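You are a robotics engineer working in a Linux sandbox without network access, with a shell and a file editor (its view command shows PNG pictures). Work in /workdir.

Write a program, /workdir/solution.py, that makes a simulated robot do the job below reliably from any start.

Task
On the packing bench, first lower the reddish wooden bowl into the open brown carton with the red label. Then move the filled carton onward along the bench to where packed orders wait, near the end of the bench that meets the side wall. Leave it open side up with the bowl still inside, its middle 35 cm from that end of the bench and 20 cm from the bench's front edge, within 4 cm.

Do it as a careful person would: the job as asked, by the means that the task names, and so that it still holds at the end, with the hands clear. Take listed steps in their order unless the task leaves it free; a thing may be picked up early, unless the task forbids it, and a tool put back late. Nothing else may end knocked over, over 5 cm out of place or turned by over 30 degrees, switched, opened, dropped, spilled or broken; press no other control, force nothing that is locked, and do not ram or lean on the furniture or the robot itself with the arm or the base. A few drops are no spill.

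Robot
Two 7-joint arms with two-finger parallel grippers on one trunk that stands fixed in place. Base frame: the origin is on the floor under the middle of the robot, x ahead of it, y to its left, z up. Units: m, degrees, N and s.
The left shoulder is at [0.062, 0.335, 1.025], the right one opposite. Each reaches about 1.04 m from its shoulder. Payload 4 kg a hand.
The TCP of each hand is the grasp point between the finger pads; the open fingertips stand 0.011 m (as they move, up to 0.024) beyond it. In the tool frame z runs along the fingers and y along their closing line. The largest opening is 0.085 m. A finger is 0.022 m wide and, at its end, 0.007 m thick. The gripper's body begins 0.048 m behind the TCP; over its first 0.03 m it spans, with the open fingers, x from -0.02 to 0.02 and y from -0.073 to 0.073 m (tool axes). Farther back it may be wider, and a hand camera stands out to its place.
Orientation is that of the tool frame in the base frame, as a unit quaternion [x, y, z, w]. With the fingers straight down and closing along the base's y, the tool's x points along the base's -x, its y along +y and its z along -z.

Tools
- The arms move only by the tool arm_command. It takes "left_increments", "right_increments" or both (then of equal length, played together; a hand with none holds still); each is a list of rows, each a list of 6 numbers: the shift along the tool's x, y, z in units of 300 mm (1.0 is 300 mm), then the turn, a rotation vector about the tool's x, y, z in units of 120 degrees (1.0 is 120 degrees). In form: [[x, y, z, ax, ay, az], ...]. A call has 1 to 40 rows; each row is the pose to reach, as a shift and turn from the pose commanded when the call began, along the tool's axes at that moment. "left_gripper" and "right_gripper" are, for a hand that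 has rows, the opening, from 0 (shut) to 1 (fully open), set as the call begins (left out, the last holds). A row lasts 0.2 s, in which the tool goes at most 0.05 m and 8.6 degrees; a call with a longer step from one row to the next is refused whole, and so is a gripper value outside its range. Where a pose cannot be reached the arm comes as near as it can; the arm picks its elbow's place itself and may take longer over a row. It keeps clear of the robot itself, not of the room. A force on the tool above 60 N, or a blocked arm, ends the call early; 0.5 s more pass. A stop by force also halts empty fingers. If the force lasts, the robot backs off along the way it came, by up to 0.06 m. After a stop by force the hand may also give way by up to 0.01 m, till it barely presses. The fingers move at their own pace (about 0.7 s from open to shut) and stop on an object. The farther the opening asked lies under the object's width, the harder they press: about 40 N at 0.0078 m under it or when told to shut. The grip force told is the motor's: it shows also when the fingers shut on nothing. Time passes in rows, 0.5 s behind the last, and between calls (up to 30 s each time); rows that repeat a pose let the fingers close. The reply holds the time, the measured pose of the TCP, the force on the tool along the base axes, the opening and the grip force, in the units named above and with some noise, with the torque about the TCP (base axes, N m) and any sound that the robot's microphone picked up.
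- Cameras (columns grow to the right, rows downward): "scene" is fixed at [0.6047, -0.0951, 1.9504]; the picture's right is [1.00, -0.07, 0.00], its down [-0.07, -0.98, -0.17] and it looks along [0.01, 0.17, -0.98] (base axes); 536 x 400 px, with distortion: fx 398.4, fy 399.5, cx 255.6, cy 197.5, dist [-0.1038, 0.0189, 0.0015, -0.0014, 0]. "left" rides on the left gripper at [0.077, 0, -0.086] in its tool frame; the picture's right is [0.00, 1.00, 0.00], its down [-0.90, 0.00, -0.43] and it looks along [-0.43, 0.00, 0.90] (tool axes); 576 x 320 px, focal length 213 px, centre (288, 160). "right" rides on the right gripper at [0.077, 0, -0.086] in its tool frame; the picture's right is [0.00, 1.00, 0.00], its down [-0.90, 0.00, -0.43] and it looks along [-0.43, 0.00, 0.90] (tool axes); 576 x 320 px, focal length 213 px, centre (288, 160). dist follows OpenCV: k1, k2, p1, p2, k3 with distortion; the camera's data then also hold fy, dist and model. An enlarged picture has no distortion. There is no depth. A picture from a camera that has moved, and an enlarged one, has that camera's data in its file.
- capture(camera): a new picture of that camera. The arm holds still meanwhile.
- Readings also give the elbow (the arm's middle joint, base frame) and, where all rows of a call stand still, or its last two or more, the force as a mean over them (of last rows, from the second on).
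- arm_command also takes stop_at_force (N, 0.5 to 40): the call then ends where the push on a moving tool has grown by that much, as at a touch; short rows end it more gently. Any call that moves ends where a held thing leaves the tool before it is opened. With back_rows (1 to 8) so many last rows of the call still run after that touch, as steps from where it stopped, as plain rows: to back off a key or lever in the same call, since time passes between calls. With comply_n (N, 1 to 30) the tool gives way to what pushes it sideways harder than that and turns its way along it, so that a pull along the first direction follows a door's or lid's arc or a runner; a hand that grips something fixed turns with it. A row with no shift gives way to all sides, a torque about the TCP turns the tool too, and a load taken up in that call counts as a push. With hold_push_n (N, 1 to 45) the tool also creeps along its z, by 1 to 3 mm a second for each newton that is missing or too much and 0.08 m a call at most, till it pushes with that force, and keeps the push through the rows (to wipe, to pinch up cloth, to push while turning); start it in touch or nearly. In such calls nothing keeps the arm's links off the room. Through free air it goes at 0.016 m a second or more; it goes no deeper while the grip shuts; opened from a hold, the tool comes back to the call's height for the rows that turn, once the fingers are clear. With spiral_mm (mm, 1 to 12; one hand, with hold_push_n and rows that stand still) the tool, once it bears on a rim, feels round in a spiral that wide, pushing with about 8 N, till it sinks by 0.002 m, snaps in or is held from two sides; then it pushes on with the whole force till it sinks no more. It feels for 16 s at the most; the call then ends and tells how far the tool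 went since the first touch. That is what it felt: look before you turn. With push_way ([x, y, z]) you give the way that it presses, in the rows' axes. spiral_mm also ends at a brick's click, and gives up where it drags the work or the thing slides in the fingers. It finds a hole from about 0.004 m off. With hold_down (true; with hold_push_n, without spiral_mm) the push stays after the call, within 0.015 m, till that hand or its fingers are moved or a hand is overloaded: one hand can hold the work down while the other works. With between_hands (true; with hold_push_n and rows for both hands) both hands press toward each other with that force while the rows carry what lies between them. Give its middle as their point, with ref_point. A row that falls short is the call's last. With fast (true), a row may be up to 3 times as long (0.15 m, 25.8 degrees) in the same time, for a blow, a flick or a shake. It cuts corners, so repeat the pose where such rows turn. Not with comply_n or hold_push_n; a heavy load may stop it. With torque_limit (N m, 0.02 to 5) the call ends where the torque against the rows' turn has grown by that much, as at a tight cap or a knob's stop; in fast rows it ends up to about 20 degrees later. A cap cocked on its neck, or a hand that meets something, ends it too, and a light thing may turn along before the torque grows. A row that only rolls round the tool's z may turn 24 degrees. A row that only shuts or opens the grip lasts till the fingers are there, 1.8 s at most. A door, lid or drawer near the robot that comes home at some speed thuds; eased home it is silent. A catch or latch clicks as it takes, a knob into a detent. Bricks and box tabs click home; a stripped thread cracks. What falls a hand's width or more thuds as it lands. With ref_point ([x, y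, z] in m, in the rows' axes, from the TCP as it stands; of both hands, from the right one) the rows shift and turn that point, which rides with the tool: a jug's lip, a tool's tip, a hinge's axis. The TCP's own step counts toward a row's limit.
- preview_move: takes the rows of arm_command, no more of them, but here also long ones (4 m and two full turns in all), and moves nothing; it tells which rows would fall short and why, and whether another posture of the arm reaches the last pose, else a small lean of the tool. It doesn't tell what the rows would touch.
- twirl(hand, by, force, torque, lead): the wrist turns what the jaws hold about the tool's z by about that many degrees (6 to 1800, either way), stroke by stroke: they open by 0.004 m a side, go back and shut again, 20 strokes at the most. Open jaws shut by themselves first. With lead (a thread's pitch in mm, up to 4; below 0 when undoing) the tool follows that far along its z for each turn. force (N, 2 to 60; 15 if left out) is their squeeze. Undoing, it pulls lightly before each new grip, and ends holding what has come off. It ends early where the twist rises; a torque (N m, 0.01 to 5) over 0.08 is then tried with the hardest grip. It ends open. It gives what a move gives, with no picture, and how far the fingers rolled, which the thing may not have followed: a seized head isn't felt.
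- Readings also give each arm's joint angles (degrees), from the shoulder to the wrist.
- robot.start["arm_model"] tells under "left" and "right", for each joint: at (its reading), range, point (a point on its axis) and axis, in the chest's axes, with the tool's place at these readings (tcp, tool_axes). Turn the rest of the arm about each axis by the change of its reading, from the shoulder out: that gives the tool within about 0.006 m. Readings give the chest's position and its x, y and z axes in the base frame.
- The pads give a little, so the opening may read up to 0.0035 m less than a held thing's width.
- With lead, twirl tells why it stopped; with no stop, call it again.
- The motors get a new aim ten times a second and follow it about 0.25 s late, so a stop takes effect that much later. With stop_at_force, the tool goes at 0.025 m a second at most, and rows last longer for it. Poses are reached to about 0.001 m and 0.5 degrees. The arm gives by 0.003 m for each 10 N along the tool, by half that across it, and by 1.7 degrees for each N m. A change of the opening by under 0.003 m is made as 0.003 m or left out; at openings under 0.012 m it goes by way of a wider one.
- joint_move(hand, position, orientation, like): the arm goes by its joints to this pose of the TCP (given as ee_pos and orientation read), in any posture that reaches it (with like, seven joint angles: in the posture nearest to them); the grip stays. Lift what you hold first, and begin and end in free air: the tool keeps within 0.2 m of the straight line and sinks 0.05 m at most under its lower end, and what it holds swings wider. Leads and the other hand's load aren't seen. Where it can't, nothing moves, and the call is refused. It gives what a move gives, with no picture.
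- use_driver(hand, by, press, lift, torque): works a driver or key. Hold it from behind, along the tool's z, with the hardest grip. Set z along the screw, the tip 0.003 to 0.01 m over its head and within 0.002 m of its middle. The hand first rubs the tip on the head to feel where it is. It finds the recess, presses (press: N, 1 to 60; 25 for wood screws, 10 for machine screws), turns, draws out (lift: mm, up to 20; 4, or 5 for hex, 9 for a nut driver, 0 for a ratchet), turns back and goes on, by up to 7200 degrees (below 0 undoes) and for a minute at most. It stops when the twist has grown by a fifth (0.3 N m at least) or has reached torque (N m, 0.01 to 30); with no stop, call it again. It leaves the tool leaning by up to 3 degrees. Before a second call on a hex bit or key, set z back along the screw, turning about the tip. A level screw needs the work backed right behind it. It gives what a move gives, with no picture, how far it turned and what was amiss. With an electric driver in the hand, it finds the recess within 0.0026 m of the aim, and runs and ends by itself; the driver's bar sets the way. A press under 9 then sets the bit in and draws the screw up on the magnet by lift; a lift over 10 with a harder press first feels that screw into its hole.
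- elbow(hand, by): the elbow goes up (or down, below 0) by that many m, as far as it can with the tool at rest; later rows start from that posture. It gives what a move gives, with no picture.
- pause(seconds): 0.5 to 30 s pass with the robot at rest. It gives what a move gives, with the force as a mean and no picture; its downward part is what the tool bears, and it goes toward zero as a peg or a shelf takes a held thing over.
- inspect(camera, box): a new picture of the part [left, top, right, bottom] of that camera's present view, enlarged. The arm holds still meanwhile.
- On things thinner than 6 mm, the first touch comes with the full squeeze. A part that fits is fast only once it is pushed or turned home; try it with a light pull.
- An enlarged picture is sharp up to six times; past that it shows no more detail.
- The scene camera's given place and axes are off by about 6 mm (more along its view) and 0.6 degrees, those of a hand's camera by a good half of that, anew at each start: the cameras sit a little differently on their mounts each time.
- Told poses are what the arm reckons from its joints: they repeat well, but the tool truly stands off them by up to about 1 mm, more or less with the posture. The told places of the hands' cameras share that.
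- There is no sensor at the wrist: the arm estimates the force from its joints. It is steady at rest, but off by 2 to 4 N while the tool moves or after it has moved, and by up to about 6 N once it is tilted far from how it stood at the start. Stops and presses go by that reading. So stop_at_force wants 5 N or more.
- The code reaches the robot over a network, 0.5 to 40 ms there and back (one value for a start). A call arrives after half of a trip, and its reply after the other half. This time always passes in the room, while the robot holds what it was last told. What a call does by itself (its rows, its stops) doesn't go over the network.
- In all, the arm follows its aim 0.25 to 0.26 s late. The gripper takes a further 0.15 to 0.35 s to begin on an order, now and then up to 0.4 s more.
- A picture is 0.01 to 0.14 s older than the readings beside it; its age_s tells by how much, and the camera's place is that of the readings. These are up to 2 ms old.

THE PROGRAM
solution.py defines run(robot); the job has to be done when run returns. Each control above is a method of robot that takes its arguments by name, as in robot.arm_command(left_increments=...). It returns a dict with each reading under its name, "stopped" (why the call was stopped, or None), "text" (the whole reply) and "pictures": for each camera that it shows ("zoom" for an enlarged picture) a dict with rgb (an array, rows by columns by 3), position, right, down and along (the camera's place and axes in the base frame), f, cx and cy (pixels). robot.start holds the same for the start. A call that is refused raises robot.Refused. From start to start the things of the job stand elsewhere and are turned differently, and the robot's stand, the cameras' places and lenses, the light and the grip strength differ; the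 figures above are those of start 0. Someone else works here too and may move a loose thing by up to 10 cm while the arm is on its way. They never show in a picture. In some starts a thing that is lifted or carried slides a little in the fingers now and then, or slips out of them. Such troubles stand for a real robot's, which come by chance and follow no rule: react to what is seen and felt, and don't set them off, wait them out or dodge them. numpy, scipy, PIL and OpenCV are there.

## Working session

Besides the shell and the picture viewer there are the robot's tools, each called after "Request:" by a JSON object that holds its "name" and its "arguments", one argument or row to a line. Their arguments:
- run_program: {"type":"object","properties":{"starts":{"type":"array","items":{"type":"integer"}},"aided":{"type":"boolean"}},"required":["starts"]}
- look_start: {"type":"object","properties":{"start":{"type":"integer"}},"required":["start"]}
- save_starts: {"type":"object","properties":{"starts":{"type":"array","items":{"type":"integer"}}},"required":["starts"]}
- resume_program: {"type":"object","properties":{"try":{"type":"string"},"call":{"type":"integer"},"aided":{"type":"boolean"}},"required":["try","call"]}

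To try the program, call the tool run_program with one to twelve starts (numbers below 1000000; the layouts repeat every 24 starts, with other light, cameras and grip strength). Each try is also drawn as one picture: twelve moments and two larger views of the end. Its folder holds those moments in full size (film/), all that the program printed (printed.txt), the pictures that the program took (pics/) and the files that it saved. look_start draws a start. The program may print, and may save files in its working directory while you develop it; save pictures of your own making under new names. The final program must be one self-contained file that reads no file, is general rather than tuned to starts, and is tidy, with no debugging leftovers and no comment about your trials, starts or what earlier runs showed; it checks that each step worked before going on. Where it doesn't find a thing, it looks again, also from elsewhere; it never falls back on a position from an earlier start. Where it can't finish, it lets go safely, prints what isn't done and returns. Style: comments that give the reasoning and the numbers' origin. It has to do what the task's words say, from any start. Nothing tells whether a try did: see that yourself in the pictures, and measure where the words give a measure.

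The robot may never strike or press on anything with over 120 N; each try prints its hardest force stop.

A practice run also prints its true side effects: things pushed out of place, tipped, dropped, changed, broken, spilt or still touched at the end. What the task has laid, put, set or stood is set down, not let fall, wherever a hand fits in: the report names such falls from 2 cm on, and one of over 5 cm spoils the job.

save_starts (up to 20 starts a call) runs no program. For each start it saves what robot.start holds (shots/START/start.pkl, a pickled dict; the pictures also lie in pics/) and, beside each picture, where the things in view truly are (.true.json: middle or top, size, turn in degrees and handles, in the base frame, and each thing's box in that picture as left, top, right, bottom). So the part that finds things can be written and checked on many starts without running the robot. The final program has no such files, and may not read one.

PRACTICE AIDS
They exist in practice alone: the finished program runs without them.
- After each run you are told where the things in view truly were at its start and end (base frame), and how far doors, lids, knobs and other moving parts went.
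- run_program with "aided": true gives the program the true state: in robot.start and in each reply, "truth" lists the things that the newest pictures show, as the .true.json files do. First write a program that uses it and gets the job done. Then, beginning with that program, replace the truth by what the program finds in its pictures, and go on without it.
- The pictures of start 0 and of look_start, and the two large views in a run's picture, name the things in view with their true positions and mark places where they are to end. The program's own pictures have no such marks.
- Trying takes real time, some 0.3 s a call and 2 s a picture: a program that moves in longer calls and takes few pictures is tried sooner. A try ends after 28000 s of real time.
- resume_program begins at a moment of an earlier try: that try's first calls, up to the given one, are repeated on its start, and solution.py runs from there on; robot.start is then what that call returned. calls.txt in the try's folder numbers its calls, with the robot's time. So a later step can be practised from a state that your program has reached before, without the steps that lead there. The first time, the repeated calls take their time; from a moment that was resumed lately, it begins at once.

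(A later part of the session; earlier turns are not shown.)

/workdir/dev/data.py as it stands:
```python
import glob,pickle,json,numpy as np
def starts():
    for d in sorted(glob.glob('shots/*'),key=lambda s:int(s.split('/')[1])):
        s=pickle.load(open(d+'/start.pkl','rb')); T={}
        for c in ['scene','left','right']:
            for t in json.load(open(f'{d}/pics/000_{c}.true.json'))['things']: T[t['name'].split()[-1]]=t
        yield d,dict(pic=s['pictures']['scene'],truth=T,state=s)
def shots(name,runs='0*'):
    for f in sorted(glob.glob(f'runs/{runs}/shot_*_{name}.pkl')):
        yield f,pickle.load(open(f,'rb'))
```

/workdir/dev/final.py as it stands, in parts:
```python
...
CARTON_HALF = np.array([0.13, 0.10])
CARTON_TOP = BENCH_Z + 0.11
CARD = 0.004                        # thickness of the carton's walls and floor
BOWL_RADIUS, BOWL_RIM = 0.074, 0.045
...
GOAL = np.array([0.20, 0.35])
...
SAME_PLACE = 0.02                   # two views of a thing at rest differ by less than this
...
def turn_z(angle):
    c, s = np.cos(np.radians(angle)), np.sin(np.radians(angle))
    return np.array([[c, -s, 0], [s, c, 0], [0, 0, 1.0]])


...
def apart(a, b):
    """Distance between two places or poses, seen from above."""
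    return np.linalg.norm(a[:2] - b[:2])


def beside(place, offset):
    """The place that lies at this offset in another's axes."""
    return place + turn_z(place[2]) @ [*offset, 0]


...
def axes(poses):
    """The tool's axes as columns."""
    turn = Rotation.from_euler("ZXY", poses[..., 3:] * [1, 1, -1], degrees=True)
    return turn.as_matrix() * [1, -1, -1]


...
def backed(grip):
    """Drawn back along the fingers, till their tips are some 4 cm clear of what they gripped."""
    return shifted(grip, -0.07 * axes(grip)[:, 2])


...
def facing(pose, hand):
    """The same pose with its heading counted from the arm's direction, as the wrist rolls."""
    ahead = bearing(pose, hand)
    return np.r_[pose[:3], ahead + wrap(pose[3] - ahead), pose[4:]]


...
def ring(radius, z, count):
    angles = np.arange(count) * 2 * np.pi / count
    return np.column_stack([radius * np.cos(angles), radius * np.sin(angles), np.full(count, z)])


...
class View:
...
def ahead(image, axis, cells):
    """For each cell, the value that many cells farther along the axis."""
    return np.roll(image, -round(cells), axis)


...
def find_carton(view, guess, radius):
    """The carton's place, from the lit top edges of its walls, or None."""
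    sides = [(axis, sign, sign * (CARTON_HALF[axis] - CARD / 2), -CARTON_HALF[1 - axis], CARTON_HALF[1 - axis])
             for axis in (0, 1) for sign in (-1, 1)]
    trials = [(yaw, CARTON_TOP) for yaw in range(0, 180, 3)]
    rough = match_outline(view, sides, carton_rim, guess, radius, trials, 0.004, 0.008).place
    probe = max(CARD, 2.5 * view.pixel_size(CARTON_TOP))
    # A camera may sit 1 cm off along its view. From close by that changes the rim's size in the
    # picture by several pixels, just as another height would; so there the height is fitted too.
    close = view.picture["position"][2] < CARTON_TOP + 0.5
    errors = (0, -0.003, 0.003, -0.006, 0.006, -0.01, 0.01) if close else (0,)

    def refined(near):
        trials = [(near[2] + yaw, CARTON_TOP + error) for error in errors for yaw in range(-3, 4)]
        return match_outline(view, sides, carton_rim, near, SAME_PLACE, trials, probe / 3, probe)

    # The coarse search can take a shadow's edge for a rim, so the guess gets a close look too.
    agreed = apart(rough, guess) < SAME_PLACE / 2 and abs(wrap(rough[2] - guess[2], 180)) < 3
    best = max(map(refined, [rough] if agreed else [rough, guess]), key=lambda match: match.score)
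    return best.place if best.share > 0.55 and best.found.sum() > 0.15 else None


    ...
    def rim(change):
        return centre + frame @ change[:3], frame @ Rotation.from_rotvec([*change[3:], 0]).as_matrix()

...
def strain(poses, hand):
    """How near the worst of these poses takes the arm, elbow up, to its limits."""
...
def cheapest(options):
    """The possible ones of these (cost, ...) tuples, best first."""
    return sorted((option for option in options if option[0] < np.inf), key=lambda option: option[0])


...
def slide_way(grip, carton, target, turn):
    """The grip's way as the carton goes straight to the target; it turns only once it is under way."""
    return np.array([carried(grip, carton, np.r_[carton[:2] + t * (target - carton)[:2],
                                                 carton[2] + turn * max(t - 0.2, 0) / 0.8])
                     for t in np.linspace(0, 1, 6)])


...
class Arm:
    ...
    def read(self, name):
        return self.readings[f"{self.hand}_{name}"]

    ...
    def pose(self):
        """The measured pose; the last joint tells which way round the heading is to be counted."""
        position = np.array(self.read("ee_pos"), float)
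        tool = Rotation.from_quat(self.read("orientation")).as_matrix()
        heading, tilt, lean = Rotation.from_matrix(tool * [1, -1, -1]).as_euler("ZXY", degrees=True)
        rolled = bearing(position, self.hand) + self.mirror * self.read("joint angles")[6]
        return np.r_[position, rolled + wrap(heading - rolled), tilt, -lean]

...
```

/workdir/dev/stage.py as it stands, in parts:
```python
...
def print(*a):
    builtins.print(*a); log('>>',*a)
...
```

```bash
cd /workdir && sed -n 420,991p solution.py
```

```text
    grain = 0.004
    points = grid(guess, BENCH_Z + BOWL_RIM, radius + BOWL_RADIUS + 0.02, grain)
    values, free = view.sample(points, 0.6 * grain)
    layers = np.dstack([values[..., 1], free])
    score = np.zeros(free.shape)
    for dx, dy, _ in ring(1 / grain, 0, 32):
        inner, outer = (ahead(ahead(layers, 0, r * dx), 1, r * dy) for r in BOWL_RADIUS + np.array([-0.01, 0.01]))
        step = np.clip((inner[..., 0] - outer[..., 0]) / 0.08, -0.5, 1)
        score += (step - 0.4) * inner[..., 1] * outer[..., 1]
    score[np.linalg.norm(points[..., :2] - guess[:2], axis=-1) > radius] = -np.inf
    rough = points[np.unravel_index(np.argmax(score), score.shape)]
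    # It stands level, at a height that is as sure as the camera's place.
    rim = fit_rim(view, rough, np.eye(3), (0.014, 0.006), np.array([1, 1, 0.005, 1e-4, 1e-4]))
    return None if rim is None else np.r_[rim[0][:2], 0]


def find_load(view, pose, load):
    """The held bowl as the picture shows it, if it has slid by more than the camera's error."""
    rim = fit_rim(view, pose[:3] + axes(pose) @ load.centre, axes(pose) @ load.frame,
                  (0.03, 0.02, 0.012, 0.006), np.array([0.02, 0.02, 0.02, 0.3, 0.3]))
    if rim is None:
        return load
    seen = Load(pose, *rim)
    return seen if np.linalg.norm(seen.points - load.points, axis=1).max() > 0.016 else load


# ---------------------------------------------------------------------------- planning
# Costs are sums of squares, each scaled so that 1 is a mild drawback; np.inf rules a choice out.

LEAST_GAP = 0.008                   # to the carton's walls: just over the cameras' error


def strain(poses, hand):
    """How near the worst of these poses takes the arm, elbow up, to its limits."""
    w = wrist(poses, hand)
    stretch = np.linalg.norm(w, axis=-1)
    azimuth = np.arctan2(w[:, 1], w[:, 0])
    cosine = (stretch ** 2 + FOREARM ** 2 - UPPER_ARM ** 2) / (2 * stretch * FOREARM)
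    rise = np.arcsin(w[:, 2] / stretch) - np.arccos(np.clip(cosine, -1, 1))
    forearm = np.column_stack([np.cos(rise) * np.cos(azimuth), np.cos(rise) * np.sin(azimuth), np.sin(rise)])
    bend = np.degrees(np.arccos(np.clip((forearm * axes(poses)[..., 2]).sum(-1), -1, 1)))
    roll = np.abs(wrap(poses[:, 3] - np.degrees(azimuth)))
    # The limits lie inside the joints' ranges; a nearly straight wrist is singular.
    if stretch.max() > REACH or bend.max() > 110 or roll.max() > 120:
        return np.inf
    excess = np.maximum([(stretch - 0.68) / 0.04, (bend - 95) / 15, (30 - bend) / 15, roll / 120], 0)
    return (excess ** 2).sum(0).max()


def cheapest(options):
    """The possible ones of these (cost, ...) tuples, best first."""
    return sorted((option for option in options if option[0] < np.inf), key=lambda option: option[0])


def rate_bowl_grip(bowl, carton, hand, heading, side, lean):
    """Cost and pose of a pinch on one side of the bowl, with the pads flat on its flaring wall."""
    grip = facing(np.r_[bowl[:2], BENCH_Z, heading, side * BOWL_FLARE, lean], hand)
    # The shut pads have their middle 12 mm beyond the TCP.
    grip[:3] += turn_z(heading) @ [0, -side * BOWL_WALL[0], BOWL_WALL[1]] - 0.012 * axes(grip)[:, 2]
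    load = Load(grip, rim_centre(bowl))
    hover, lifted = backed(grip), load.over_carton(grip, hand)
    cost = strain(np.array([grip, hover, lifted]), hand)
    if cost == np.inf:
        return cost, grip
    way_in = np.vstack([np.linspace(load.over_carton(hover, hand), hover, 6), np.linspace(hover, grip, 6)])
    gap_in = wall_gap(placed(HAND_WIDE, way_in), carton)
    gap_out = wall_gap(placed(np.vstack([HAND_NARROW, load.points]), np.linspace(grip, lifted, 8)), carton)
    # A bowl that stands against the carton may leave with the gap that it has.
    gap_now = wall_gap(placed(load.points, grip), carton)
    if gap_in < LEAST_GAP or gap_out < min(LEAST_GAP, gap_now - CARD):
        return np.inf, grip
    return cost + (max(0.035 - gap_in, 0) / 0.012) ** 2 + (lean / 50) ** 2, grip


def plan_bowl_grips(bowl, carton, hand, leans):
    """The best grip for each side and lean. Leaning adds reach, but widens the hand in the carton."""
    grips = []
    for side in (-1, 1):
        for lean in leans:
            grips += cheapest(rate_bowl_grip(bowl, carton, hand, heading, side, lean)
                              for heading in range(-180, 180, 10))[:1]
    return cheapest(grips)


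def rate_lowering(carton, load, angles):
    """Cost and pose for standing the bowl on the carton's floor with the hand at these angles."""
    pose = load.at_height(np.r_[carton[:2], 0, angles], BENCH_Z + CARD)
    both = np.vstack([HAND_NARROW, load.points])
    inside = local(placed(both, pose), carton)
    inside = inside[inside[:, 2] < CARTON_TOP + 0.012, :2]
    middle = (inside.max(0) + inside.min(0)) / 2
    room = CARTON_HALF - CARD - np.ptp(inside, axis=0) / 2
    # Past 25 degrees the released bowl would drop, not rock, onto its foot.
    if room.min() < LEAST_GAP or load.slant(pose) > 25:
        return np.inf, pose
    # Centre hand and bowl together; room beyond 25 mm a side goes to centring the bowl.
    spare = np.maximum(room - 0.025, 0)
    bowl = local(placed(load.centre[None], pose), carton)[0, :2]
    shift = np.clip(-bowl, -middle - spare, -middle + spare)
    pose = facing(shifted(pose, turn_z(carton[2]) @ [*shift, 0]), "left")
    way = np.linspace(load.over_carton(pose, "left"), pose, 12)
    cost = strain(way[[0, -1]], "left")
    gap = wall_gap(placed(both, way), carton) if cost < np.inf else 0
    if gap < LEAST_GAP:
        return np.inf, pose
    return cost + (max(0.022 - gap, 0) / 0.004) ** 2 + (load.slant(pose) / BOWL_FLARE) ** 2, pose


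def plan_lowering(carton, load, grip):
    """Ways to set the bowl in. The hand is brought upright, by up to all its tilt, to pass the walls."""
    return cheapest(rate_lowering(carton, load, (heading, grip[4] * part, grip[5] + more))
                    for heading in range(-120, 120, 6) for part in (2 / 3, 1 / 3, 0) for more in (-12, 0, 12))


def plan_set_aside(bowl, carton, corner, hand, grip):
    """Poses that stand the bowl clear of the carton near its place, the nearer the left arm the better."""
    both = np.vstack([HAND_WIDE, Load(grip, rim_centre(bowl)).points])
    options = []
    for shift in grid(np.zeros(2), 0, 0.13, 0.04).reshape(-1, 3):
        pose = shifted(grip, shift)
        on_bench = local(bowl + shift, corner)[0] > BOWL_RADIUS + 0.03
        if on_bench and wall_gap(placed(both, np.array([pose, backed(pose)])), carton) > 0.03:
            options.append((strain(pose[None], hand) + apart(bowl + shift, SHOULDER["left"]) / 0.04, pose))
    return cheapest(options)


def slide_way(grip, carton, target, turn):
    """The grip's way as the carton goes straight to the target; it turns only once it is under way."""
    return np.array([carried(grip, carton, np.r_[carton[:2] + t * (target - carton)[:2],
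                                                 carton[2] + turn * max(t - 0.2, 0) / 0.8])
                     for t in np.linspace(0, 1, 6)])


def plan_slide(carton, target):
    """(cost, grip, turn) for pinching a wall and sliding the carton to the target in one go."""
    travel = (target - carton)[:2] / max(apart(target, carton), 0.1)
    options = []
    for wall in range(4):
        normal = carton[2] + 90 * wall
        out, along = np.roll(CARTON_HALF, wall)
        for offset in np.linspace(-1, 1, 5) * (along - 0.05):       # 5 cm keeps the hand off the corners
            lever = turn_z(normal)[:2, :2] @ [out - CARD / 2, offset]
            twist = lever[0] * travel[1] - lever[1] * travel[0]     # the arm of friction about the pinch
            for heading in (normal - 90, normal + 90):
                for lean in (0, 15, 30, 42):
                    # The pads reach 3 cm down the wall, which leaves 2 cm to the bowl's rim.
                    grip = facing(np.r_[carton[:2] + lever, CARTON_TOP - 0.012 + lean / 7000, heading, 0, lean], "left")
                    if strain(np.array([grip, backed(grip)]), "left") == np.inf:
                        continue
                    for turn in (0, -15, 15, -30, 30, -45, 45, -60):
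                        way = slide_way(grip, carton, target, turn)
                        cost = strain(np.vstack([backed(grip), way, backed(way[-1])]), "left")
                        options.append((cost + (turn / 25) ** 2 + (twist / 0.12) ** 2 + (lean / 60) ** 2, grip, turn))
    return cheapest(options)


# ---------------------------------------------------------------------------- moving

class Arm:
    """One arm with its hand and camera."""

    def __init__(self, robot, hand):
        self.robot, self.hand = robot, hand
        self.mirror = 1 if hand == "right" else -1      # the arms' joints count opposite ways
        self.readings = robot.start
        self.load = None

    def read(self, name):
        return self.readings[f"{self.hand}_{name}"]

    @property
    def pose(self):
        """The measured pose; the last joint tells which way round the heading is to be counted."""
        position = np.array(self.read("ee_pos"), float)
        tool = Rotation.from_quat(self.read("orientation")).as_matrix()
        heading, tilt, lean = Rotation.from_matrix(tool * [1, -1, -1]).as_euler("ZXY", degrees=True)
        rolled = bearing(position, self.hand) + self.mirror * self.read("joint angles")[6]
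        return np.r_[position, rolled + wrap(heading - rolled), tilt, -lean]

    def is_at(self, pose, within=0.012):
        error = self.pose - pose
        return np.linalg.norm(error[:3]) < within and np.abs(wrap(error[3:])).max() < 4

    def rows(self, poses):
        now = self.pose
        shifts = (poses[:, :3] - now[:3]) @ axes(now) / SHIFT_UNIT
        turns = Rotation.from_matrix(axes(now).T @ axes(poses)).as_rotvec(degrees=True) / TURN_UNIT
        return {f"{self.hand}_increments": np.hstack([shifts, turns]).tolist()}

    def between(self, way, step):
        """Even steps from here through these poses; 200 degrees count as 1 m, as near the rows' limits."""
        way = np.vstack([self.pose, way])
        legs = np.diff(way, axis=0)
        lengths = np.maximum(np.linalg.norm(legs[:, :3], axis=1), np.abs(legs[:, 3:]).sum(1) / 200)
        marks = np.r_[0, np.cumsum(lengths + 1e-6)]
        at = np.linspace(0, marks[-1], int(np.ceil(marks[-1] / step)) + 1)[1:]
        return np.column_stack([np.interp(at, marks, column) for column in way.T])

    def command(self, poses, **options):
        self.readings = self.robot.arm_command(**self.rows(poses), **options)
        if self.read("gripper_width") < EMPTY or "left the tool" in (self.readings["stopped"] or ""):
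            if self.load:
                print("The bowl has slipped out of the fingers.")
            self.load = None

    def move(self, way, step=FREE_STEP, **options):
        """Go through these poses; False if the move was stopped or fell short."""
        poses = self.between(way, step)
        per_call = min(40, 0.8 / step)                  # and so under half a turn in one call
        for part in np.array_split(poses, int(np.ceil(len(poses) / per_call))):
            self.command(part, **options)
            if self.readings["stopped"] or not self.is_at(part[-1]):
                return False
        return True

    def fingers(self, opening):
        """Set the opening and let the fingers settle; True if they have something between them."""
        self.command(np.array([self.pose] * 3), **{f"{self.hand}_gripper": opening / FULLY_OPEN})
        return self.read("gripper_width") > opening + EMPTY

    def swing(self, pose):
        """Go by the joints, in free air, to the posture that the plans count on: elbow up, wrist square."""
        toward = bearing(pose, self.hand)
        like = [self.mirror * toward, 25, 0, 65, 0, 75, self.mirror * (pose[3] - toward)]
        try:
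            self.readings = self.robot.joint_move(hand=self.hand, position=pose[:3].tolist(), like=like,
                                                  orientation=Rotation.from_matrix(axes(pose)).as_quat().tolist())
        except self.robot.Refused:
            return self.move([pose])
        return self.is_at(pose)

    def unfold(self):
        """From the folded or the resting pose to one before the bench's edge, 19 cm over the carton."""
        if not self.swing(np.array([0.52, -0.26 * self.mirror, 1.18, 9 * self.mirror, 0, 5])):
            raise Unfinished(f"the {self.hand} arm does not unfold")

    def travel(self, pose, **options):
        """Rise till hand and load clear the carton, then go to a pose that is at least as clear."""
        start = self.pose
        if self.load:
            start[2] = max(start[2], self.load.over_carton(start, self.hand)[2])
        else:
            start[2] = max(start[2], CARTON_TOP + 0.05)     # the tips are 25 mm beyond the TCP
        way = pulled_in(np.linspace(start, pose, 8), self.hand)
        return self.move(way, CARRY_STEP if self.load else FREE_STEP, **options)

    def rest(self):
        """Draw back beside the trunk, clear of the bench, the other arm and the scene camera."""
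        return self.travel(np.array([0.40, -0.33 * self.mirror, 1.17, 0, 0, 20]))

    def hover_over(self, place):
        """Put the camera 0.38 m over the bench, below the cabinets, and 7 cm short of a place.

        The lean of 25 degrees makes it look straight down, and the open fingers hide little.
        """
        toward = bearing(place, self.hand)
        pose = np.array([0, 0, 0, toward, 0, 25])
        pose[:3] = np.r_[place[:2], BENCH_Z] + turn_z(toward) @ [-0.07, 0, 0.38] - axes(pose) @ HAND_CAMERA
        pose = pulled_in(pose, self.hand)
        arrived = self.travel(pose, **{f"{self.hand}_gripper": 1.0})
        # The arm picks its own elbow's place; once that has wandered, joints near their ends.
        if not arrived or abs(self.read("joint angles")[2]) > 45:
            self.swing(pose)

    def look(self):
        view = View(self.robot.capture(camera=self.hand)["pictures"][self.hand])
        for part in finger_parts(self.read("gripper_width")):
            view.hide(placed(part, self.pose), 5)
        return view

    def outline(self):
        """Convex parts that cover the arm, whose links are 9 cm thick, with its hand and load."""
        pose = self.pose
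        joints = [pose[:3] - 0.12 * axes(pose)[:, 2], SHOULDER[self.hand] + wrist(pose, self.hand),
                  self.read("elbow"), SHOULDER[self.hand]]
        parts = [bar(a, b, (0.045, 0.045, 0.045)) for a, b in zip(joints, joints[1:])]
        parts.append(placed(HAND_WIDE, pose))
        return parts + [placed(self.load.points, pose)] if self.load else parts

    def pinch(self, grip, in_place=True):
        """Shut on the wall between the fingers; else, or if they come up empty, open and draw back."""
        if in_place and self.is_at(grip, 0.008) and self.fingers(0):
            return True
        print("The fingers did not get the wall; looking again.")
        self.fingers(ROUND_WALL)
        self.move([backed(grip)], SLIDE_STEP)
        return False


# ---------------------------------------------------------------------------- the job

class Job:
    def __init__(self, robot):
        self.robot = robot
        self.left, self.right = Arm(robot, "left"), Arm(robot, "right")
        self.corner = self.carton = self.bowl = None
        self.tried = []

    def find_bench(self):
        """Measure the corner at the side wall, on the robot's right, till two viewpoints agree."""
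        self.right.unfold()
        corners = []
        # All of these keep the hand 15 cm and more from a wall that clears the robot's shoulder.
        for pose in ([0.67, -0.27, 1.15, 0, 0, 17], [0.60, -0.29, 1.17, -20, 0, 12],
                     [0.62, -0.22, 1.17, 15, -15, 15], [0.52, -0.28, 1.18, 0, -10, 20]):
            self.right.travel(np.array(pose))
            seen = find_corner(self.right.look(), self.right.pose[:2] + [0, -0.25], 0.25)
            if seen is None:
                continue
            twins = [other for other in corners if apart(beside(other, GOAL), beside(seen, GOAL)) < SAME_PLACE]
            if twins:
                self.corner = (twins[0] + seen) / 2
                self.right.rest()
                return
            corners.append(seen)
        raise Unfinished("the bench's corner is not found")

    def scene(self):
        view = View(self.robot.capture(camera="scene")["pictures"]["scene"])
        for part in self.left.outline() + self.right.outline():
            view.hide(part, 3)
        return view

    def search(self, find, view):
        """Search the whole bench in a view of the scene camera, which is good to about 2 cm."""
        return find(view, beside(self.corner, BENCH_SIZE / 2), BENCH_SIZE[1] / 2)

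    def guesses(self, find, last):
        """Where to look: where the thing was last seen, where the scene camera has it, all along the bench."""
        if last is not None:
            yield last
        self.left.rest()
        seen = self.search(find, self.scene())
        self.left.unfold()
        if seen is not None:
            yield seen
        for along in (0.95, 0.65, 0.35):
            yield beside(self.corner, (0.22, along))

    def locate(self, name, find, last):
        """Measure a thing from straight above, where the hand camera's errors count least."""
        for guess in self.guesses(find, last):
            for _ in range(3):
                self.left.hover_over(guess)
                seen = find(self.left.look(), guess, 0.25)
                if seen is None:
                    break
                if apart(seen, guess) < 2 * SAME_PLACE:
                    return seen
                guess = seen
        raise Unfinished(f"the {name} is not found")

    def survey(self):
        self.carton = self.locate("carton", find_carton, self.carton)
        self.bowl = self.locate("bowl", find_bowl, self.bowl)

    def choose(self, options):
        """The best of these (cost, pose, ...), without its cost; what was tried in vain counts as worse."""
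        def cost(option):
            alike = np.array([0.02, 0.02, 0.02, 15, 10, 10])
            return option[0] + 2 * sum((np.abs(option[1] - pose) < alike).all() for pose in self.tried)

        return min(options, key=cost)[1:]

    def straddle(self, arm, grip, find, place):
        """Bring the open fingers round a wall of the thing at this place, feeling for obstacles.

        Returns the grip and the place as corrected from close by, or None if the thing has been moved.
        """
        self.tried.append(grip)
        hover = backed(grip)
        high = np.r_[hover[:2], max(hover[2], CARTON_TOP + 0.09), hover[3:]]
        opening = {f"{arm.hand}_gripper": ROUND_WALL / FULLY_OPEN}
        if not (arm.travel(high, **opening) and arm.move([hover], CARRY_STEP)):
            print("The arm did not get there; trying another grip.")
            return None
        seen = find(arm.look(), place, STRAY)
        if seen is None or apart(carried(grip, place, seen), grip) > SAME_PLACE:
            print("The thing to grip is no longer where it was; looking again.")
            return None
        grip = carried(grip, place, seen)
        arm.move([backed(grip), grip], TOUCH_STEP, stop_at_force=TOUCH_FORCE)
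        return grip, seen

    def take_bowl(self, arm, grip):
        """Pinch the bowl and lift it; returns the grip, or None if the hand stays empty."""
        reached = self.straddle(arm, grip, find_bowl, self.bowl)
        if reached is None:
            return None
        grip, self.bowl = reached
        # It may have been moved even now. Where the picture does not tell, the fingers will.
        seen = find_bowl(arm.look(), self.bowl, STRAY)
        if not arm.pinch(grip, seen is None or apart(seen, self.bowl) < SAME_PLACE):
            return None
        arm.load = Load(grip, rim_centre(self.bowl))
        arm.move([arm.load.over_carton(grip, arm.hand)], CARRY_STEP)
        return grip if arm.load else None

    def set_down(self, arm, pose):
        """Lower the bowl to stand at this pose, let go and rise; it stays held if it is stopped early."""
        load = arm.load
        above = load.over_carton(pose, arm.hand)
        if not (arm.is_at(above, 0.003) or arm.move([above], CARRY_STEP)):
            return
        # Aiming 4 mm lower makes sure of the touch. Within 15 mm, a stop is the floor under a
        # bowl that has sagged in the fingers; a wall would stop the bowl 6 cm higher.
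        arm.move([shifted(pose, [0, 0, -0.004])], TOUCH_STEP, stop_at_force=TOUCH_FORCE)
        if arm.load and arm.pose[2] > pose[2] + 0.015:
            print("Something is in the bowl's way; lifting it again.")
        else:
            arm.fingers(RELEASED)
            arm.load = None
            self.bowl = np.r_[placed(load.centre[None], pose)[0, :2], 0]
        arm.move([above], SLIDE_STEP)

    def carton_under_bowl(self, scene_error):
        """The carton's place while the held bowl is over it and hides it from the hand's camera."""
        seen = find_carton(self.scene(), self.carton + scene_error, STRAY)
        if seen is not None:
            return seen - scene_error
        # The bowl fills one half of the hand's picture; a step its way puts the carton in the other.
        arm = self.left
        arm.travel(shifted(arm.pose, turn_z(arm.pose[3]) @ [0, -0.12 * np.sign(arm.load.centre[1]), 0.03]))
        view = arm.look()
        if arm.load:
            view.hide(placed(arm.load.points, arm.pose), 10)
        return find_carton(view, self.carton, STRAY)

    def lower_bowl(self, grip, scene_error):
        """Bring the held bowl over the carton, and set it in once both are seen to be as planned."""
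        arm, descents = self.left, 0
        for _ in range(ATTEMPTS):
            load = arm.load
            # Two descents in vain mean a wrong measure: better to free the hand and look afresh.
            options = plan_lowering(self.carton, load, grip) if load and descents < 2 else []
            if not options:
                return
            pose, = self.choose(options)
            arrived = arm.travel(load.over_carton(pose, arm.hand))
            if not arm.load:
                return
            arm.load = find_load(arm.look(), arm.pose, load)
            seen = self.carton_under_bowl(scene_error)
            if seen is None:
                return
            if apart(carried(pose, self.carton, seen), pose) > LEAST_GAP:
                print("The carton is no longer where it was; following it.")
                self.carton = seen
            elif arm.load is load:
                self.tried.append(pose)
                if arrived:
                    self.set_down(arm, pose)
                    descents += 1

    def set_aside(self, arm, grip):
        """Stand the held bowl on the bench again, where the left arm has it easier."""
        for _, pose in plan_set_aside(self.bowl, self.carton, self.corner, arm.hand, grip)[:3]:
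            if arm.load:
                arm.travel(arm.load.over_carton(pose, arm.hand))
            if arm.load:
                self.set_down(arm, arm.load.at_height(pose, BENCH_Z))
        if arm.load:
            raise Unfinished("there is no room to put the bowl down")

    def fetch_bowl(self):
        """Bring a bowl nearer that is out of easy reach, with whichever arm gets to it."""
        for arm, other in ((self.left, self.right), (self.right, self.left)):
            options = plan_bowl_grips(self.bowl, self.carton, arm.hand, (20, 32, 44, 56))
            if options:
                break
        else:
            raise Unfinished("the bowl is out of reach")
        if arm is self.right:
            other.rest()
            arm.unfold()
        grip = self.take_bowl(arm, *self.choose(options))
        if grip is not None:
            self.set_aside(arm, grip)
        if arm is self.right:
            arm.rest()
            other.unfold()

    def transfer_bowl(self):
        """One attempt at getting the bowl into the carton, or at bringing the two within reach."""
        grips = plan_bowl_grips(self.bowl, self.carton, "left", (20, 32, 44))
        options = [(cost + lowering[0], grip) for cost, grip in grips
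                   for lowering in plan_lowering(self.carton, Load(grip, rim_centre(self.bowl)), grip)[:1]]
        if options:
            # The scene camera's error stays the same, so it tells within 5 mm if the carton is moved.
            seen = find_carton(self.scene(), self.carton, SAME_PLACE)
            scene_error = np.zeros(3) if seen is None else wrap(seen - self.carton, 180)
            grip = self.take_bowl(self.left, *self.choose(options))
            if grip is not None:
                self.lower_bowl(grip, scene_error)
            if self.left.load:
                self.set_aside(self.left, grip)
        elif len(grips) < 3:
            self.fetch_bowl()
        else:
            # Grips abound, so it is the carton that stands too far back for the hand to go in.
            self.slide_carton(beside(self.corner, (GOAL[0], local(self.carton, self.corner)[1])))

    def slide_carton(self, target):
        """One attempt at sliding the carton to a target, or half the way if one grip will not do."""
        options = plan_slide(self.carton, target)
        if not options:
            target = (target + self.carton) / 2
            options = plan_slide(self.carton, target)
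        if not options:
            raise Unfinished("the carton is out of reach")
        arm = self.left
        grip, turn = self.choose(options)
        reached = self.straddle(arm, grip, find_carton, self.carton)
        if reached is None or not arm.pinch(reached[0]):
            return
        grip, carton = reached
        if not arm.move(slide_way(grip, carton, target, turn)[1:], SLIDE_STEP):
            print("The slide ended early.")
        # Where it should be by now is only the place to look next.
        turned = arm.pose[3] - grip[3]
        lever = turn_z(turned)[:2, :2] @ (carton[:2] - grip[:2])
        self.carton = np.r_[arm.pose[:2] + lever, carton[2] + turned]
        self.bowl = self.carton if is_packed(self.bowl, carton) else self.bowl
        arm.fingers(ROUND_WALL)
        arm.move([backed(arm.pose)], CARRY_STEP)

    def do(self):
        """Look, do the first thing that is not yet done, and look again, till both steps hold."""
        self.find_bench()
        goal = beside(self.corner, GOAL)
        first = View(self.robot.start["pictures"]["scene"])
        self.carton, self.bowl = self.search(find_carton, first), self.search(find_bowl, first)
        self.left.unfold()
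        for attempts_left in range(2 * ATTEMPTS, -1, -1):
            self.survey()
            packed, off = is_packed(self.bowl, self.carton), apart(self.carton, goal)
            if packed and off < GOAL_TOLERANCE:
                print(f"Done: the bowl is in the carton, which stands {100 * off:.1f} cm from its place.")
                return
            if attempts_left == 0:
                raise Unfinished("no attempt has worked")
            if packed:
                self.slide_carton(goal)
            else:
                self.transfer_bowl()

    def undone(self):
        if self.bowl is not None and self.carton is not None and is_packed(self.bowl, self.carton):
            return "The bowl is in the carton, but the carton is not at its place"
        return "The bowl is not in the carton, and the carton is not at its place"

    def clear_hands(self):
        """Lower what is still held till it is borne, let go, and draw both hands back."""
        for arm in (self.left, self.right):
            if arm.load:
                arm.move([arm.load.at_height(arm.pose, BENCH_Z)], TOUCH_STEP, stop_at_force=TOUCH_FORCE)
            if arm.read("gripper_width") < RELEASED - EMPTY:
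                arm.fingers(RELEASED)
                arm.load = None
            arm.rest()


def run(robot):
    job = Job(robot)
    try:
        job.do()
    except (Unfinished, robot.Refused) as problem:
        print(f"{job.undone()}: {problem}.")
    try:
        job.clear_hands()
    except robot.Refused as problem:
        print(f"The hands are not drawn back: {problem}.")
```

```bash
cd /workdir && awk 'length > 110 {print FILENAME": "FNR": "length}' solution.py; python3 -m pyflakes solution.py 2>&1 | head; ls dev runs; grep -n "7000" solution.py
```

```text
solution.py: 357: 111
solution.py: 426: 114
solution.py: 566: 120
solution.py: 572: 118
solution.py: 646: 114
solution.py: 729: 111
solution.py: 748: 111
python3.13: No module named pyflakes
dev:
a.png
aided.py
b.png
data.py
e1.py
e2.py
e3.py
e4.py
film.py
final.py
geo.py
lib.py
mont.py
ov.py
pick.py
plan.py
scene_0.png
scene_12.png
see.py
see0.py
sheet.py
shots.py
stage.py
t1.py
t2.py
t3.py
t4.py
t5.py
t6.py
t7.py
t8.py
t9.py

runs:
003_start0
004_start0
005_start0
006_start0
007_start0
008_start0
009_start1
009_start10
009_start11
009_start12
009_start2
009_start3
009_start4
009_start5
009_start6
009_start7
009_start8
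009_start9
010_start13
010_start14
010_start15
010_start16
010_start17
010_start18
010_start19
010_start20
010_start21
010_start22
010_start23
010_start24
011_start14
011_start17
011_start18
011_start23
012_start120
012_start121
012_start122
012_start123
012_start124
012_start125
012_start126
012_start127
012_start128
012_start129
012_start130
012_start131
013_start0
013_start1
013_start14
013_start19
013_start2
013_start3
013_start4
013_start7
566:                    grip = facing(np.r_[carton[:2] + lever, CARTON_TOP - 0.012 + lean / 7000, heading, 0, lean], "left")
```

```bash
cd /workdir && cp dev/final.py dev/final_v2.py && python3 - <<'EOF'
s = open('solution.py').read()
def rep(a, b):
    global s
    assert s.count(a) == 1, (s.count(a), a)
    s = s.replace(a, b)

rep('''    sides = [(axis, sign, sign * (CARTON_HALF[axis] - CARD / 2), -CARTON_HALF[1 - axis], CARTON_HALF[1 - axis])
             for axis in (0, 1) for sign in (-1, 1)]
''', '''    sides = [(axis, sign, sign * (out - CARD / 2), -along, along)
             for axis, (out, along) in enumerate([CARTON_HALF, CARTON_HALF[::-1]]) for sign in (-1, 1)]
''')

rep('''    for dx, dy, _ in ring(1 / grain, 0, 32):
        inner, outer = (ahead(ahead(layers, 0, r * dx), 1, r * dy) for r in BOWL_RADIUS + np.array([-0.01, 0.01]))
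''', '''    # Each of 32 spokes votes by the fall in redness from 1 cm inside the rim to 1 cm outside it.
    for dx, dy, _ in ring(1 / grain, 0, 32):
        inner, outer = (ahead(ahead(layers, 0, r * dx), 1, r * dy)
                        for r in (BOWL_RADIUS - 0.01, BOWL_RADIUS + 0.01))
''')

old = s[s.index('def plan_slide(carton, target):'):s.index('# ---------------------------------------------------------------------------- moving')]
new = '''def carton_grips(carton):
    """The pinches on the carton's walls that the left arm reaches."""
    for wall in range(4):
        normal = carton[2] + 90 * wall
        out, along = np.roll(CARTON_HALF, wall)
        for offset in np.linspace(-1, 1, 5) * (along - 0.05):       # 5 cm keeps the hand off the corners
            spot = carton[:2] + turn_z(normal)[:2, :2] @ [out - CARD / 2, offset]
            # Upright, the pads reach 3.7 cm down the wall and stay 2 cm over the bowl's rim.
            # A leaning hand grips higher, to keep its palm 15 mm off the wall's top.
            for lean, depth in ((0, 0.012), (15, 0.010), (30, 0.008), (42, 0.006)):
                for heading in (normal - 90, normal + 90):
                    grip = facing(np.r_[spot, CARTON_TOP - depth, heading, 0, lean], "left")
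                    if strain(np.array([grip, backed(grip)]), "left") < np.inf:
                        yield grip


def plan_slide(carton, target):
    """(cost, grip, turn) for pinching a wall and sliding the carton to the target in one go."""
    travel = (target - carton)[:2] / max(apart(target, carton), 0.1)
    options = []
    for grip in carton_grips(carton):
        lever = grip[:2] - carton[:2]
        twist = lever[0] * travel[1] - lever[1] * travel[0]         # the arm of friction about the pinch
        for turn in (0, -15, 15, -30, 30, -45, 45, -60):
            way = slide_way(grip, carton, target, turn)
            cost = strain(np.vstack([backed(grip), way, backed(way[-1])]), "left")
            options.append((cost + (turn / 25) ** 2 + (twist / 0.12) ** 2 + (grip[5] / 60) ** 2, grip, turn))
    return cheapest(options)


'''
rep(old, new)

rep('''        try:
            self.readings = self.robot.joint_move(hand=self.hand, position=pose[:3].tolist(), like=like,
                                                  orientation=Rotation.from_matrix(axes(pose)).as_quat().tolist())
''', '''        quaternion = Rotation.from_matrix(axes(pose)).as_quat()
        try:
            self.readings = self.robot.joint_move(hand=self.hand, position=pose[:3].tolist(),
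                                                  orientation=quaternion.tolist(), like=like)
''')

rep('''            twins = [other for other in corners if apart(beside(other, GOAL), beside(seen, GOAL)) < SAME_PLACE]
''', '''            goal = beside(seen, GOAL)
            twins = [other for other in corners if apart(beside(other, GOAL), goal) < SAME_PLACE]
''')

rep('''"""Where to look: where the thing was last seen, where the scene camera has it, all along the bench."""''',
    '''"""Where to look: the thing's last place, where the scene camera has it, all along the bench."""''')

rep('''        print("The fingers did not get the wall; looking again.")
''', '''        print("The wall to grip is not between the fingers; looking again.")
''')
open('solution.py', 'w').write(s)
EOF
awk 'length > 110 {print FILENAME": "FNR": "length}' solution.py; python3 -c "import ast;ast.parse(open('solution.py').read())"; sed -n 1,60p dev/e4.py
```

```text
import sys; sys.path.insert(0,'dev')
from e1 import *
from multiprocessing import Pool
L=[]
for f,d in list(starts())[:24]:
    T=d['truth']; top=T.get('bench',dict(top=[0.88,0.13]))['top']
    L.append((B(T),C(T),np.r_[top[0]-0.3,top[1]-0.68,0]))
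def transfer(b,c):
    grips=plan_bowl_grips(b,c,'left',(20,32,44))
    o=[(cost+l[0],g,l[1]) for cost,g in grips for l in plan_lowering(c,Load(g,rim_centre(b)),g)[:1]]
    return grips,cheapest(o)
def case(a):
    n,what,ang=a; b,c,k=[x.copy() for x in L[n]]; goal=beside(k,GOAL)
    d=0.1*np.r_[np.cos(np.radians(ang)),np.sin(np.radians(ang)),0]
    if what=='b': b+=d
    if what=='c': c+=d
    if wall_gap(BOWL_POINTS+rim_centre(b),c)<0.003 or is_packed(b,c) or local(c,k)[0]<0.06: return None
    t=time.time(); grips,o=transfer(b,c); out=f'{n} {what} {ang} b{b[:2]} c{c} grips {len(grips)}'
    s=plan_slide(c,goal)
    if what=='n':
        _,g,p=o[0]; load=Load(g,rim_centre(b)); gap=wall_gap(placed(np.vstack([HAND_NARROW,load.points]),np.linspace(load.over_carton(p,'left'),p,12)),c)
        return out+f' cost {o[0][0]:.1f} grip{g[3:]} put{p[3:]} gap {gap:.3f} slant {load.slant(p):.0f} slide {s[0][0]:.1f} {time.time()-t:.1f}s'
    if o and s and o[0][0]<12: return None
    if o: return out+f' cost {o[0][0]:.1f} slide {len(s)} half {len(plan_slide(c,(c+goal)/2))}'
    if len(grips)<3:
        for h in ('left','right'):
            g=plan_bowl_grips(b,c,h,(20,32,44,56))
            if g: break
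        else: return out+' NO FETCH'
        p=plan_set_aside(b,c,k,h,g[0][1])
        if not p: return out+' NO ASIDE '+h
        b2=b+np.r_[(p[0][1]-g[0][1])[:2],0]
        return out+f' fetch {h} {g[0][1][3:]} to {b2[:2]} then {len(transfer(b2,c)[1])}'
    tgt=beside(k,(0.2,local(c,k)[1]))
    return out+f' pull {len(plan_slide(c,tgt))} then {len(transfer(b,np.r_[tgt[:2],c[2]])[1])}'
if __name__=='__main__':
    cases=[(n,'n',0) for n in range(24)]+[(n,w,a) for n in range(24) for w in 'bc' for a in (0,60,120,180,240,300)]
    with Pool(2) as P:
        for r in P.imap(case,cases):
            if r: print(r,flush=True)
```

```bash
cd /workdir && head -12 dev/e1.py; cp solution.py dev/final.py; timeout 550 python3 dev/e4.py 2>&1 | cut -c1-200 | tail -50
```

```text
import sys,time; sys.path.insert(0,'dev'); sys.path.insert(0,'.')
from solution import *
from data import *
np.set_printoptions(precision=2,suppress=True,linewidth=200)
def view(d,f):
    v=View(d['pic']); s=d.get('state')
    for h in ('left','right'):
        if f.endswith(h+'.pkl'):
            a=Arm(type('R',(),dict(start=s)),h)
            for part in finger_parts(a.read('gripper_width')): v.hide(placed(part,a.pose),5)
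    return v
def report(name,rows,lim):
0 n 0 b[ 0.88 -0.01] c[  0.71   0.28 -95.  ] grips 6 cost 1.2 grip[-80.  21.  20.] put[-12.   7.  20.] gap 0.021 slant 14 slide 0.4 1.3s
1 n 0 b[ 0.9  -0.08] c[  0.85   0.16 177.  ] grips 4 cost 2.3 grip[-40.  21.  44.] put[-42.   0.  44.] gap 0.020 slant 21 slide 0.7 0.8s
2 n 0 b[ 0.82 -0.06] c[ 0.81  0.32 16.  ] grips 6 cost 1.6 grip[-60.  21.  32.] put[-30.   0.  32.] gap 0.023 slant 21 slide 1.2 1.4s
3 n 0 b[0.77 0.  ] c[   0.72    0.3  -176.  ] grips 6 cost 1.0 grip[-60.  21.  20.] put[-48.   7.  20.] gap 0.020 slant 14 slide 0.6 1.4s
4 n 0 b[0.85 0.02] c[  0.8    0.33 131.  ] grips 6 cost 1.6 grip[ 20. -21.  32.] put[ 6.  0. 32.] gap 0.023 slant 21 slide 1.0 1.3s
5 n 0 b[ 0.69 -0.05] c[   0.72    0.21 -168.  ] grips 6 cost 0.8 grip[-50.  21.  20.] put[-42.   7.  20.] gap 0.020 slant 14 slide 1.3 1.3s
6 n 0 b[0.87 0.04] c[  0.72   0.3  160.  ] grips 6 cost 1.5 grip[-60.  21.  20.] put[-72.   7.  20.] gap 0.020 slant 14 slide 0.4 1.5s
7 n 0 b[ 0.86 -0.04] c[ 0.72  0.27 90.  ] grips 6 cost 1.0 grip[-70.  21.  20.] put[-6.  7. 20.] gap 0.021 slant 14 slide 0.5 1.2s
8 n 0 b[ 0.79 -0.04] c[ 0.76  0.22 65.  ] grips 6 cost 0.9 grip[-80.  21.  20.] put[-30.   7.  20.] gap 0.021 slant 14 slide 0.7 1.3s
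9 n 0 b[ 0.8  -0.03] c[  0.74   0.26 165.  ] grips 6 cost 1.4 grip[ 30. -21.  20.] put[36. -7. 20.] gap 0.019 slant 14 slide 0.4 1.0s
10 n 0 b[0.76 0.01] c[ 0.81  0.28 65.  ] grips 6 cost 1.3 grip[-50.  21.  20.] put[-42.   7.  20.] gap 0.020 slant 14 slide 0.6 0.9s
11 n 0 b[ 0.84 -0.05] c[   0.68    0.23 -110.  ] grips 6 cost 1.0 grip[-70.  21.  20.] put[-24.   7.  20.] gap 0.021 slant 14 slide 0.3 1.5s
12 n 0 b[ 0.9  -0.07] c[   0.79    0.22 -143.  ] grips 4 cost 2.0 grip[-70.  21.  32.] put[-12.   0.  32.] gap 0.023 slant 21 slide 1.4 0.6s
13 n 0 b[ 0.79 -0.03] c[  0.85   0.26 136.  ] grips 6 cost 1.9 grip[ 20. -21.  20.] put[ 6.  0. 32.] gap 0.022 slant 24 slide 1.1 1.2s
14 n 0 b[ 0.8  -0.07] c[   0.91    0.27 -123.  ] grips 6 cost 4.0 grip[-30.  21.  44.] put[-12.   0.  44.] gap 0.016 slant 21 slide 1.6 0.7s
15 n 0 b[0.74 0.04] c[   0.78    0.37 -101.  ] grips 6 cost 0.8 grip[-40.  21.  20.] put[-18.   7.  20.] gap 0.021 slant 14 slide 0.3 0.9s
16 n 0 b[0.79 0.12] c[0.85 0.35 6.  ] grips 6 cost 1.3 grip[-40.  21.  20.] put[-48.   7.  20.] gap 0.020 slant 14 slide 0.7 1.2s
17 n 0 b[ 0.83 -0.08] c[  0.73   0.22 112.  ] grips 6 cost 1.3 grip[-70.  21.  20.] put[ 6.  7. 20.] gap 0.021 slant 14 slide 1.4 0.9s
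18 n 0 b[ 0.7  -0.03] c[ 0.86  0.27 29.  ] grips 6 cost 2.1 grip[-30.  21.  44.] put[-12.   0.  44.] gap 0.021 slant 21 slide 1.3 1.2s
19 n 0 b[ 0.86 -0.08] c[ 0.83  0.24 62.  ] grips 6 cost 1.8 grip[-50.  21.  32.] put[-12.   0.  32.] gap 0.021 slant 21 slide 0.6 0.7s
20 n 0 b[0.78 0.01] c[   0.86    0.31 -108.  ] grips 6 cost 3.5 grip[-20.  21.  44.] put[24.  0. 44.] gap 0.017 slant 21 slide 0.6 0.9s
21 n 0 b[ 0.77 -0.07] c[0.68 0.15 2.  ] grips 6 cost 1.2 grip[-80.  21.  20.] put[-54.   7.  20.] gap 0.020 slant 14 slide 0.7 1.5s
22 n 0 b[ 0.76 -0.12] c[  0.84   0.24 -14.  ] grips 6 cost 1.7 grip[-60.  21.  20.] put[-66.   7.  20.] gap 0.020 slant 14 slide 0.8 1.1s
23 n 0 b[ 0.7  -0.02] c[  0.74   0.34 -24.  ] grips 6 cost 0.8 grip[-10. -21.  20.] put[30. -7. 20.] gap 0.020 slant 14 slide 0.4 1.5s
1 b 0 b[ 1.   -0.08] c[  0.85   0.16 177.  ] grips 0 fetch right [ 50. -21.  44.] to [ 0.88 -0.08] then 4
1 b 300 b[ 0.95 -0.16] c[  0.85   0.16 177.  ] grips 0 fetch left [ -0. -21.  56.] to [ 0.83 -0.16] then 4
12 b 0 b[ 1.   -0.07] c[   0.79    0.22 -143.  ] grips 0 fetch right [ 50. -21.  44.] to [ 0.92 -0.03] then 3
12 b 300 b[ 0.95 -0.16] c[   0.79    0.22 -143.  ] grips 0 fetch left [ -0. -21.  56.] to [ 0.83 -0.16] then 5
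14 c 0 b[ 0.8  -0.07] c[   1.01    0.27 -123.  ] grips 6 pull 14 then 6
19 b 0 b[ 0.96 -0.08] c[ 0.83  0.24 62.  ] grips 0 fetch left [-60.  21.  56.] to [ 0.84 -0.08] then 6
```

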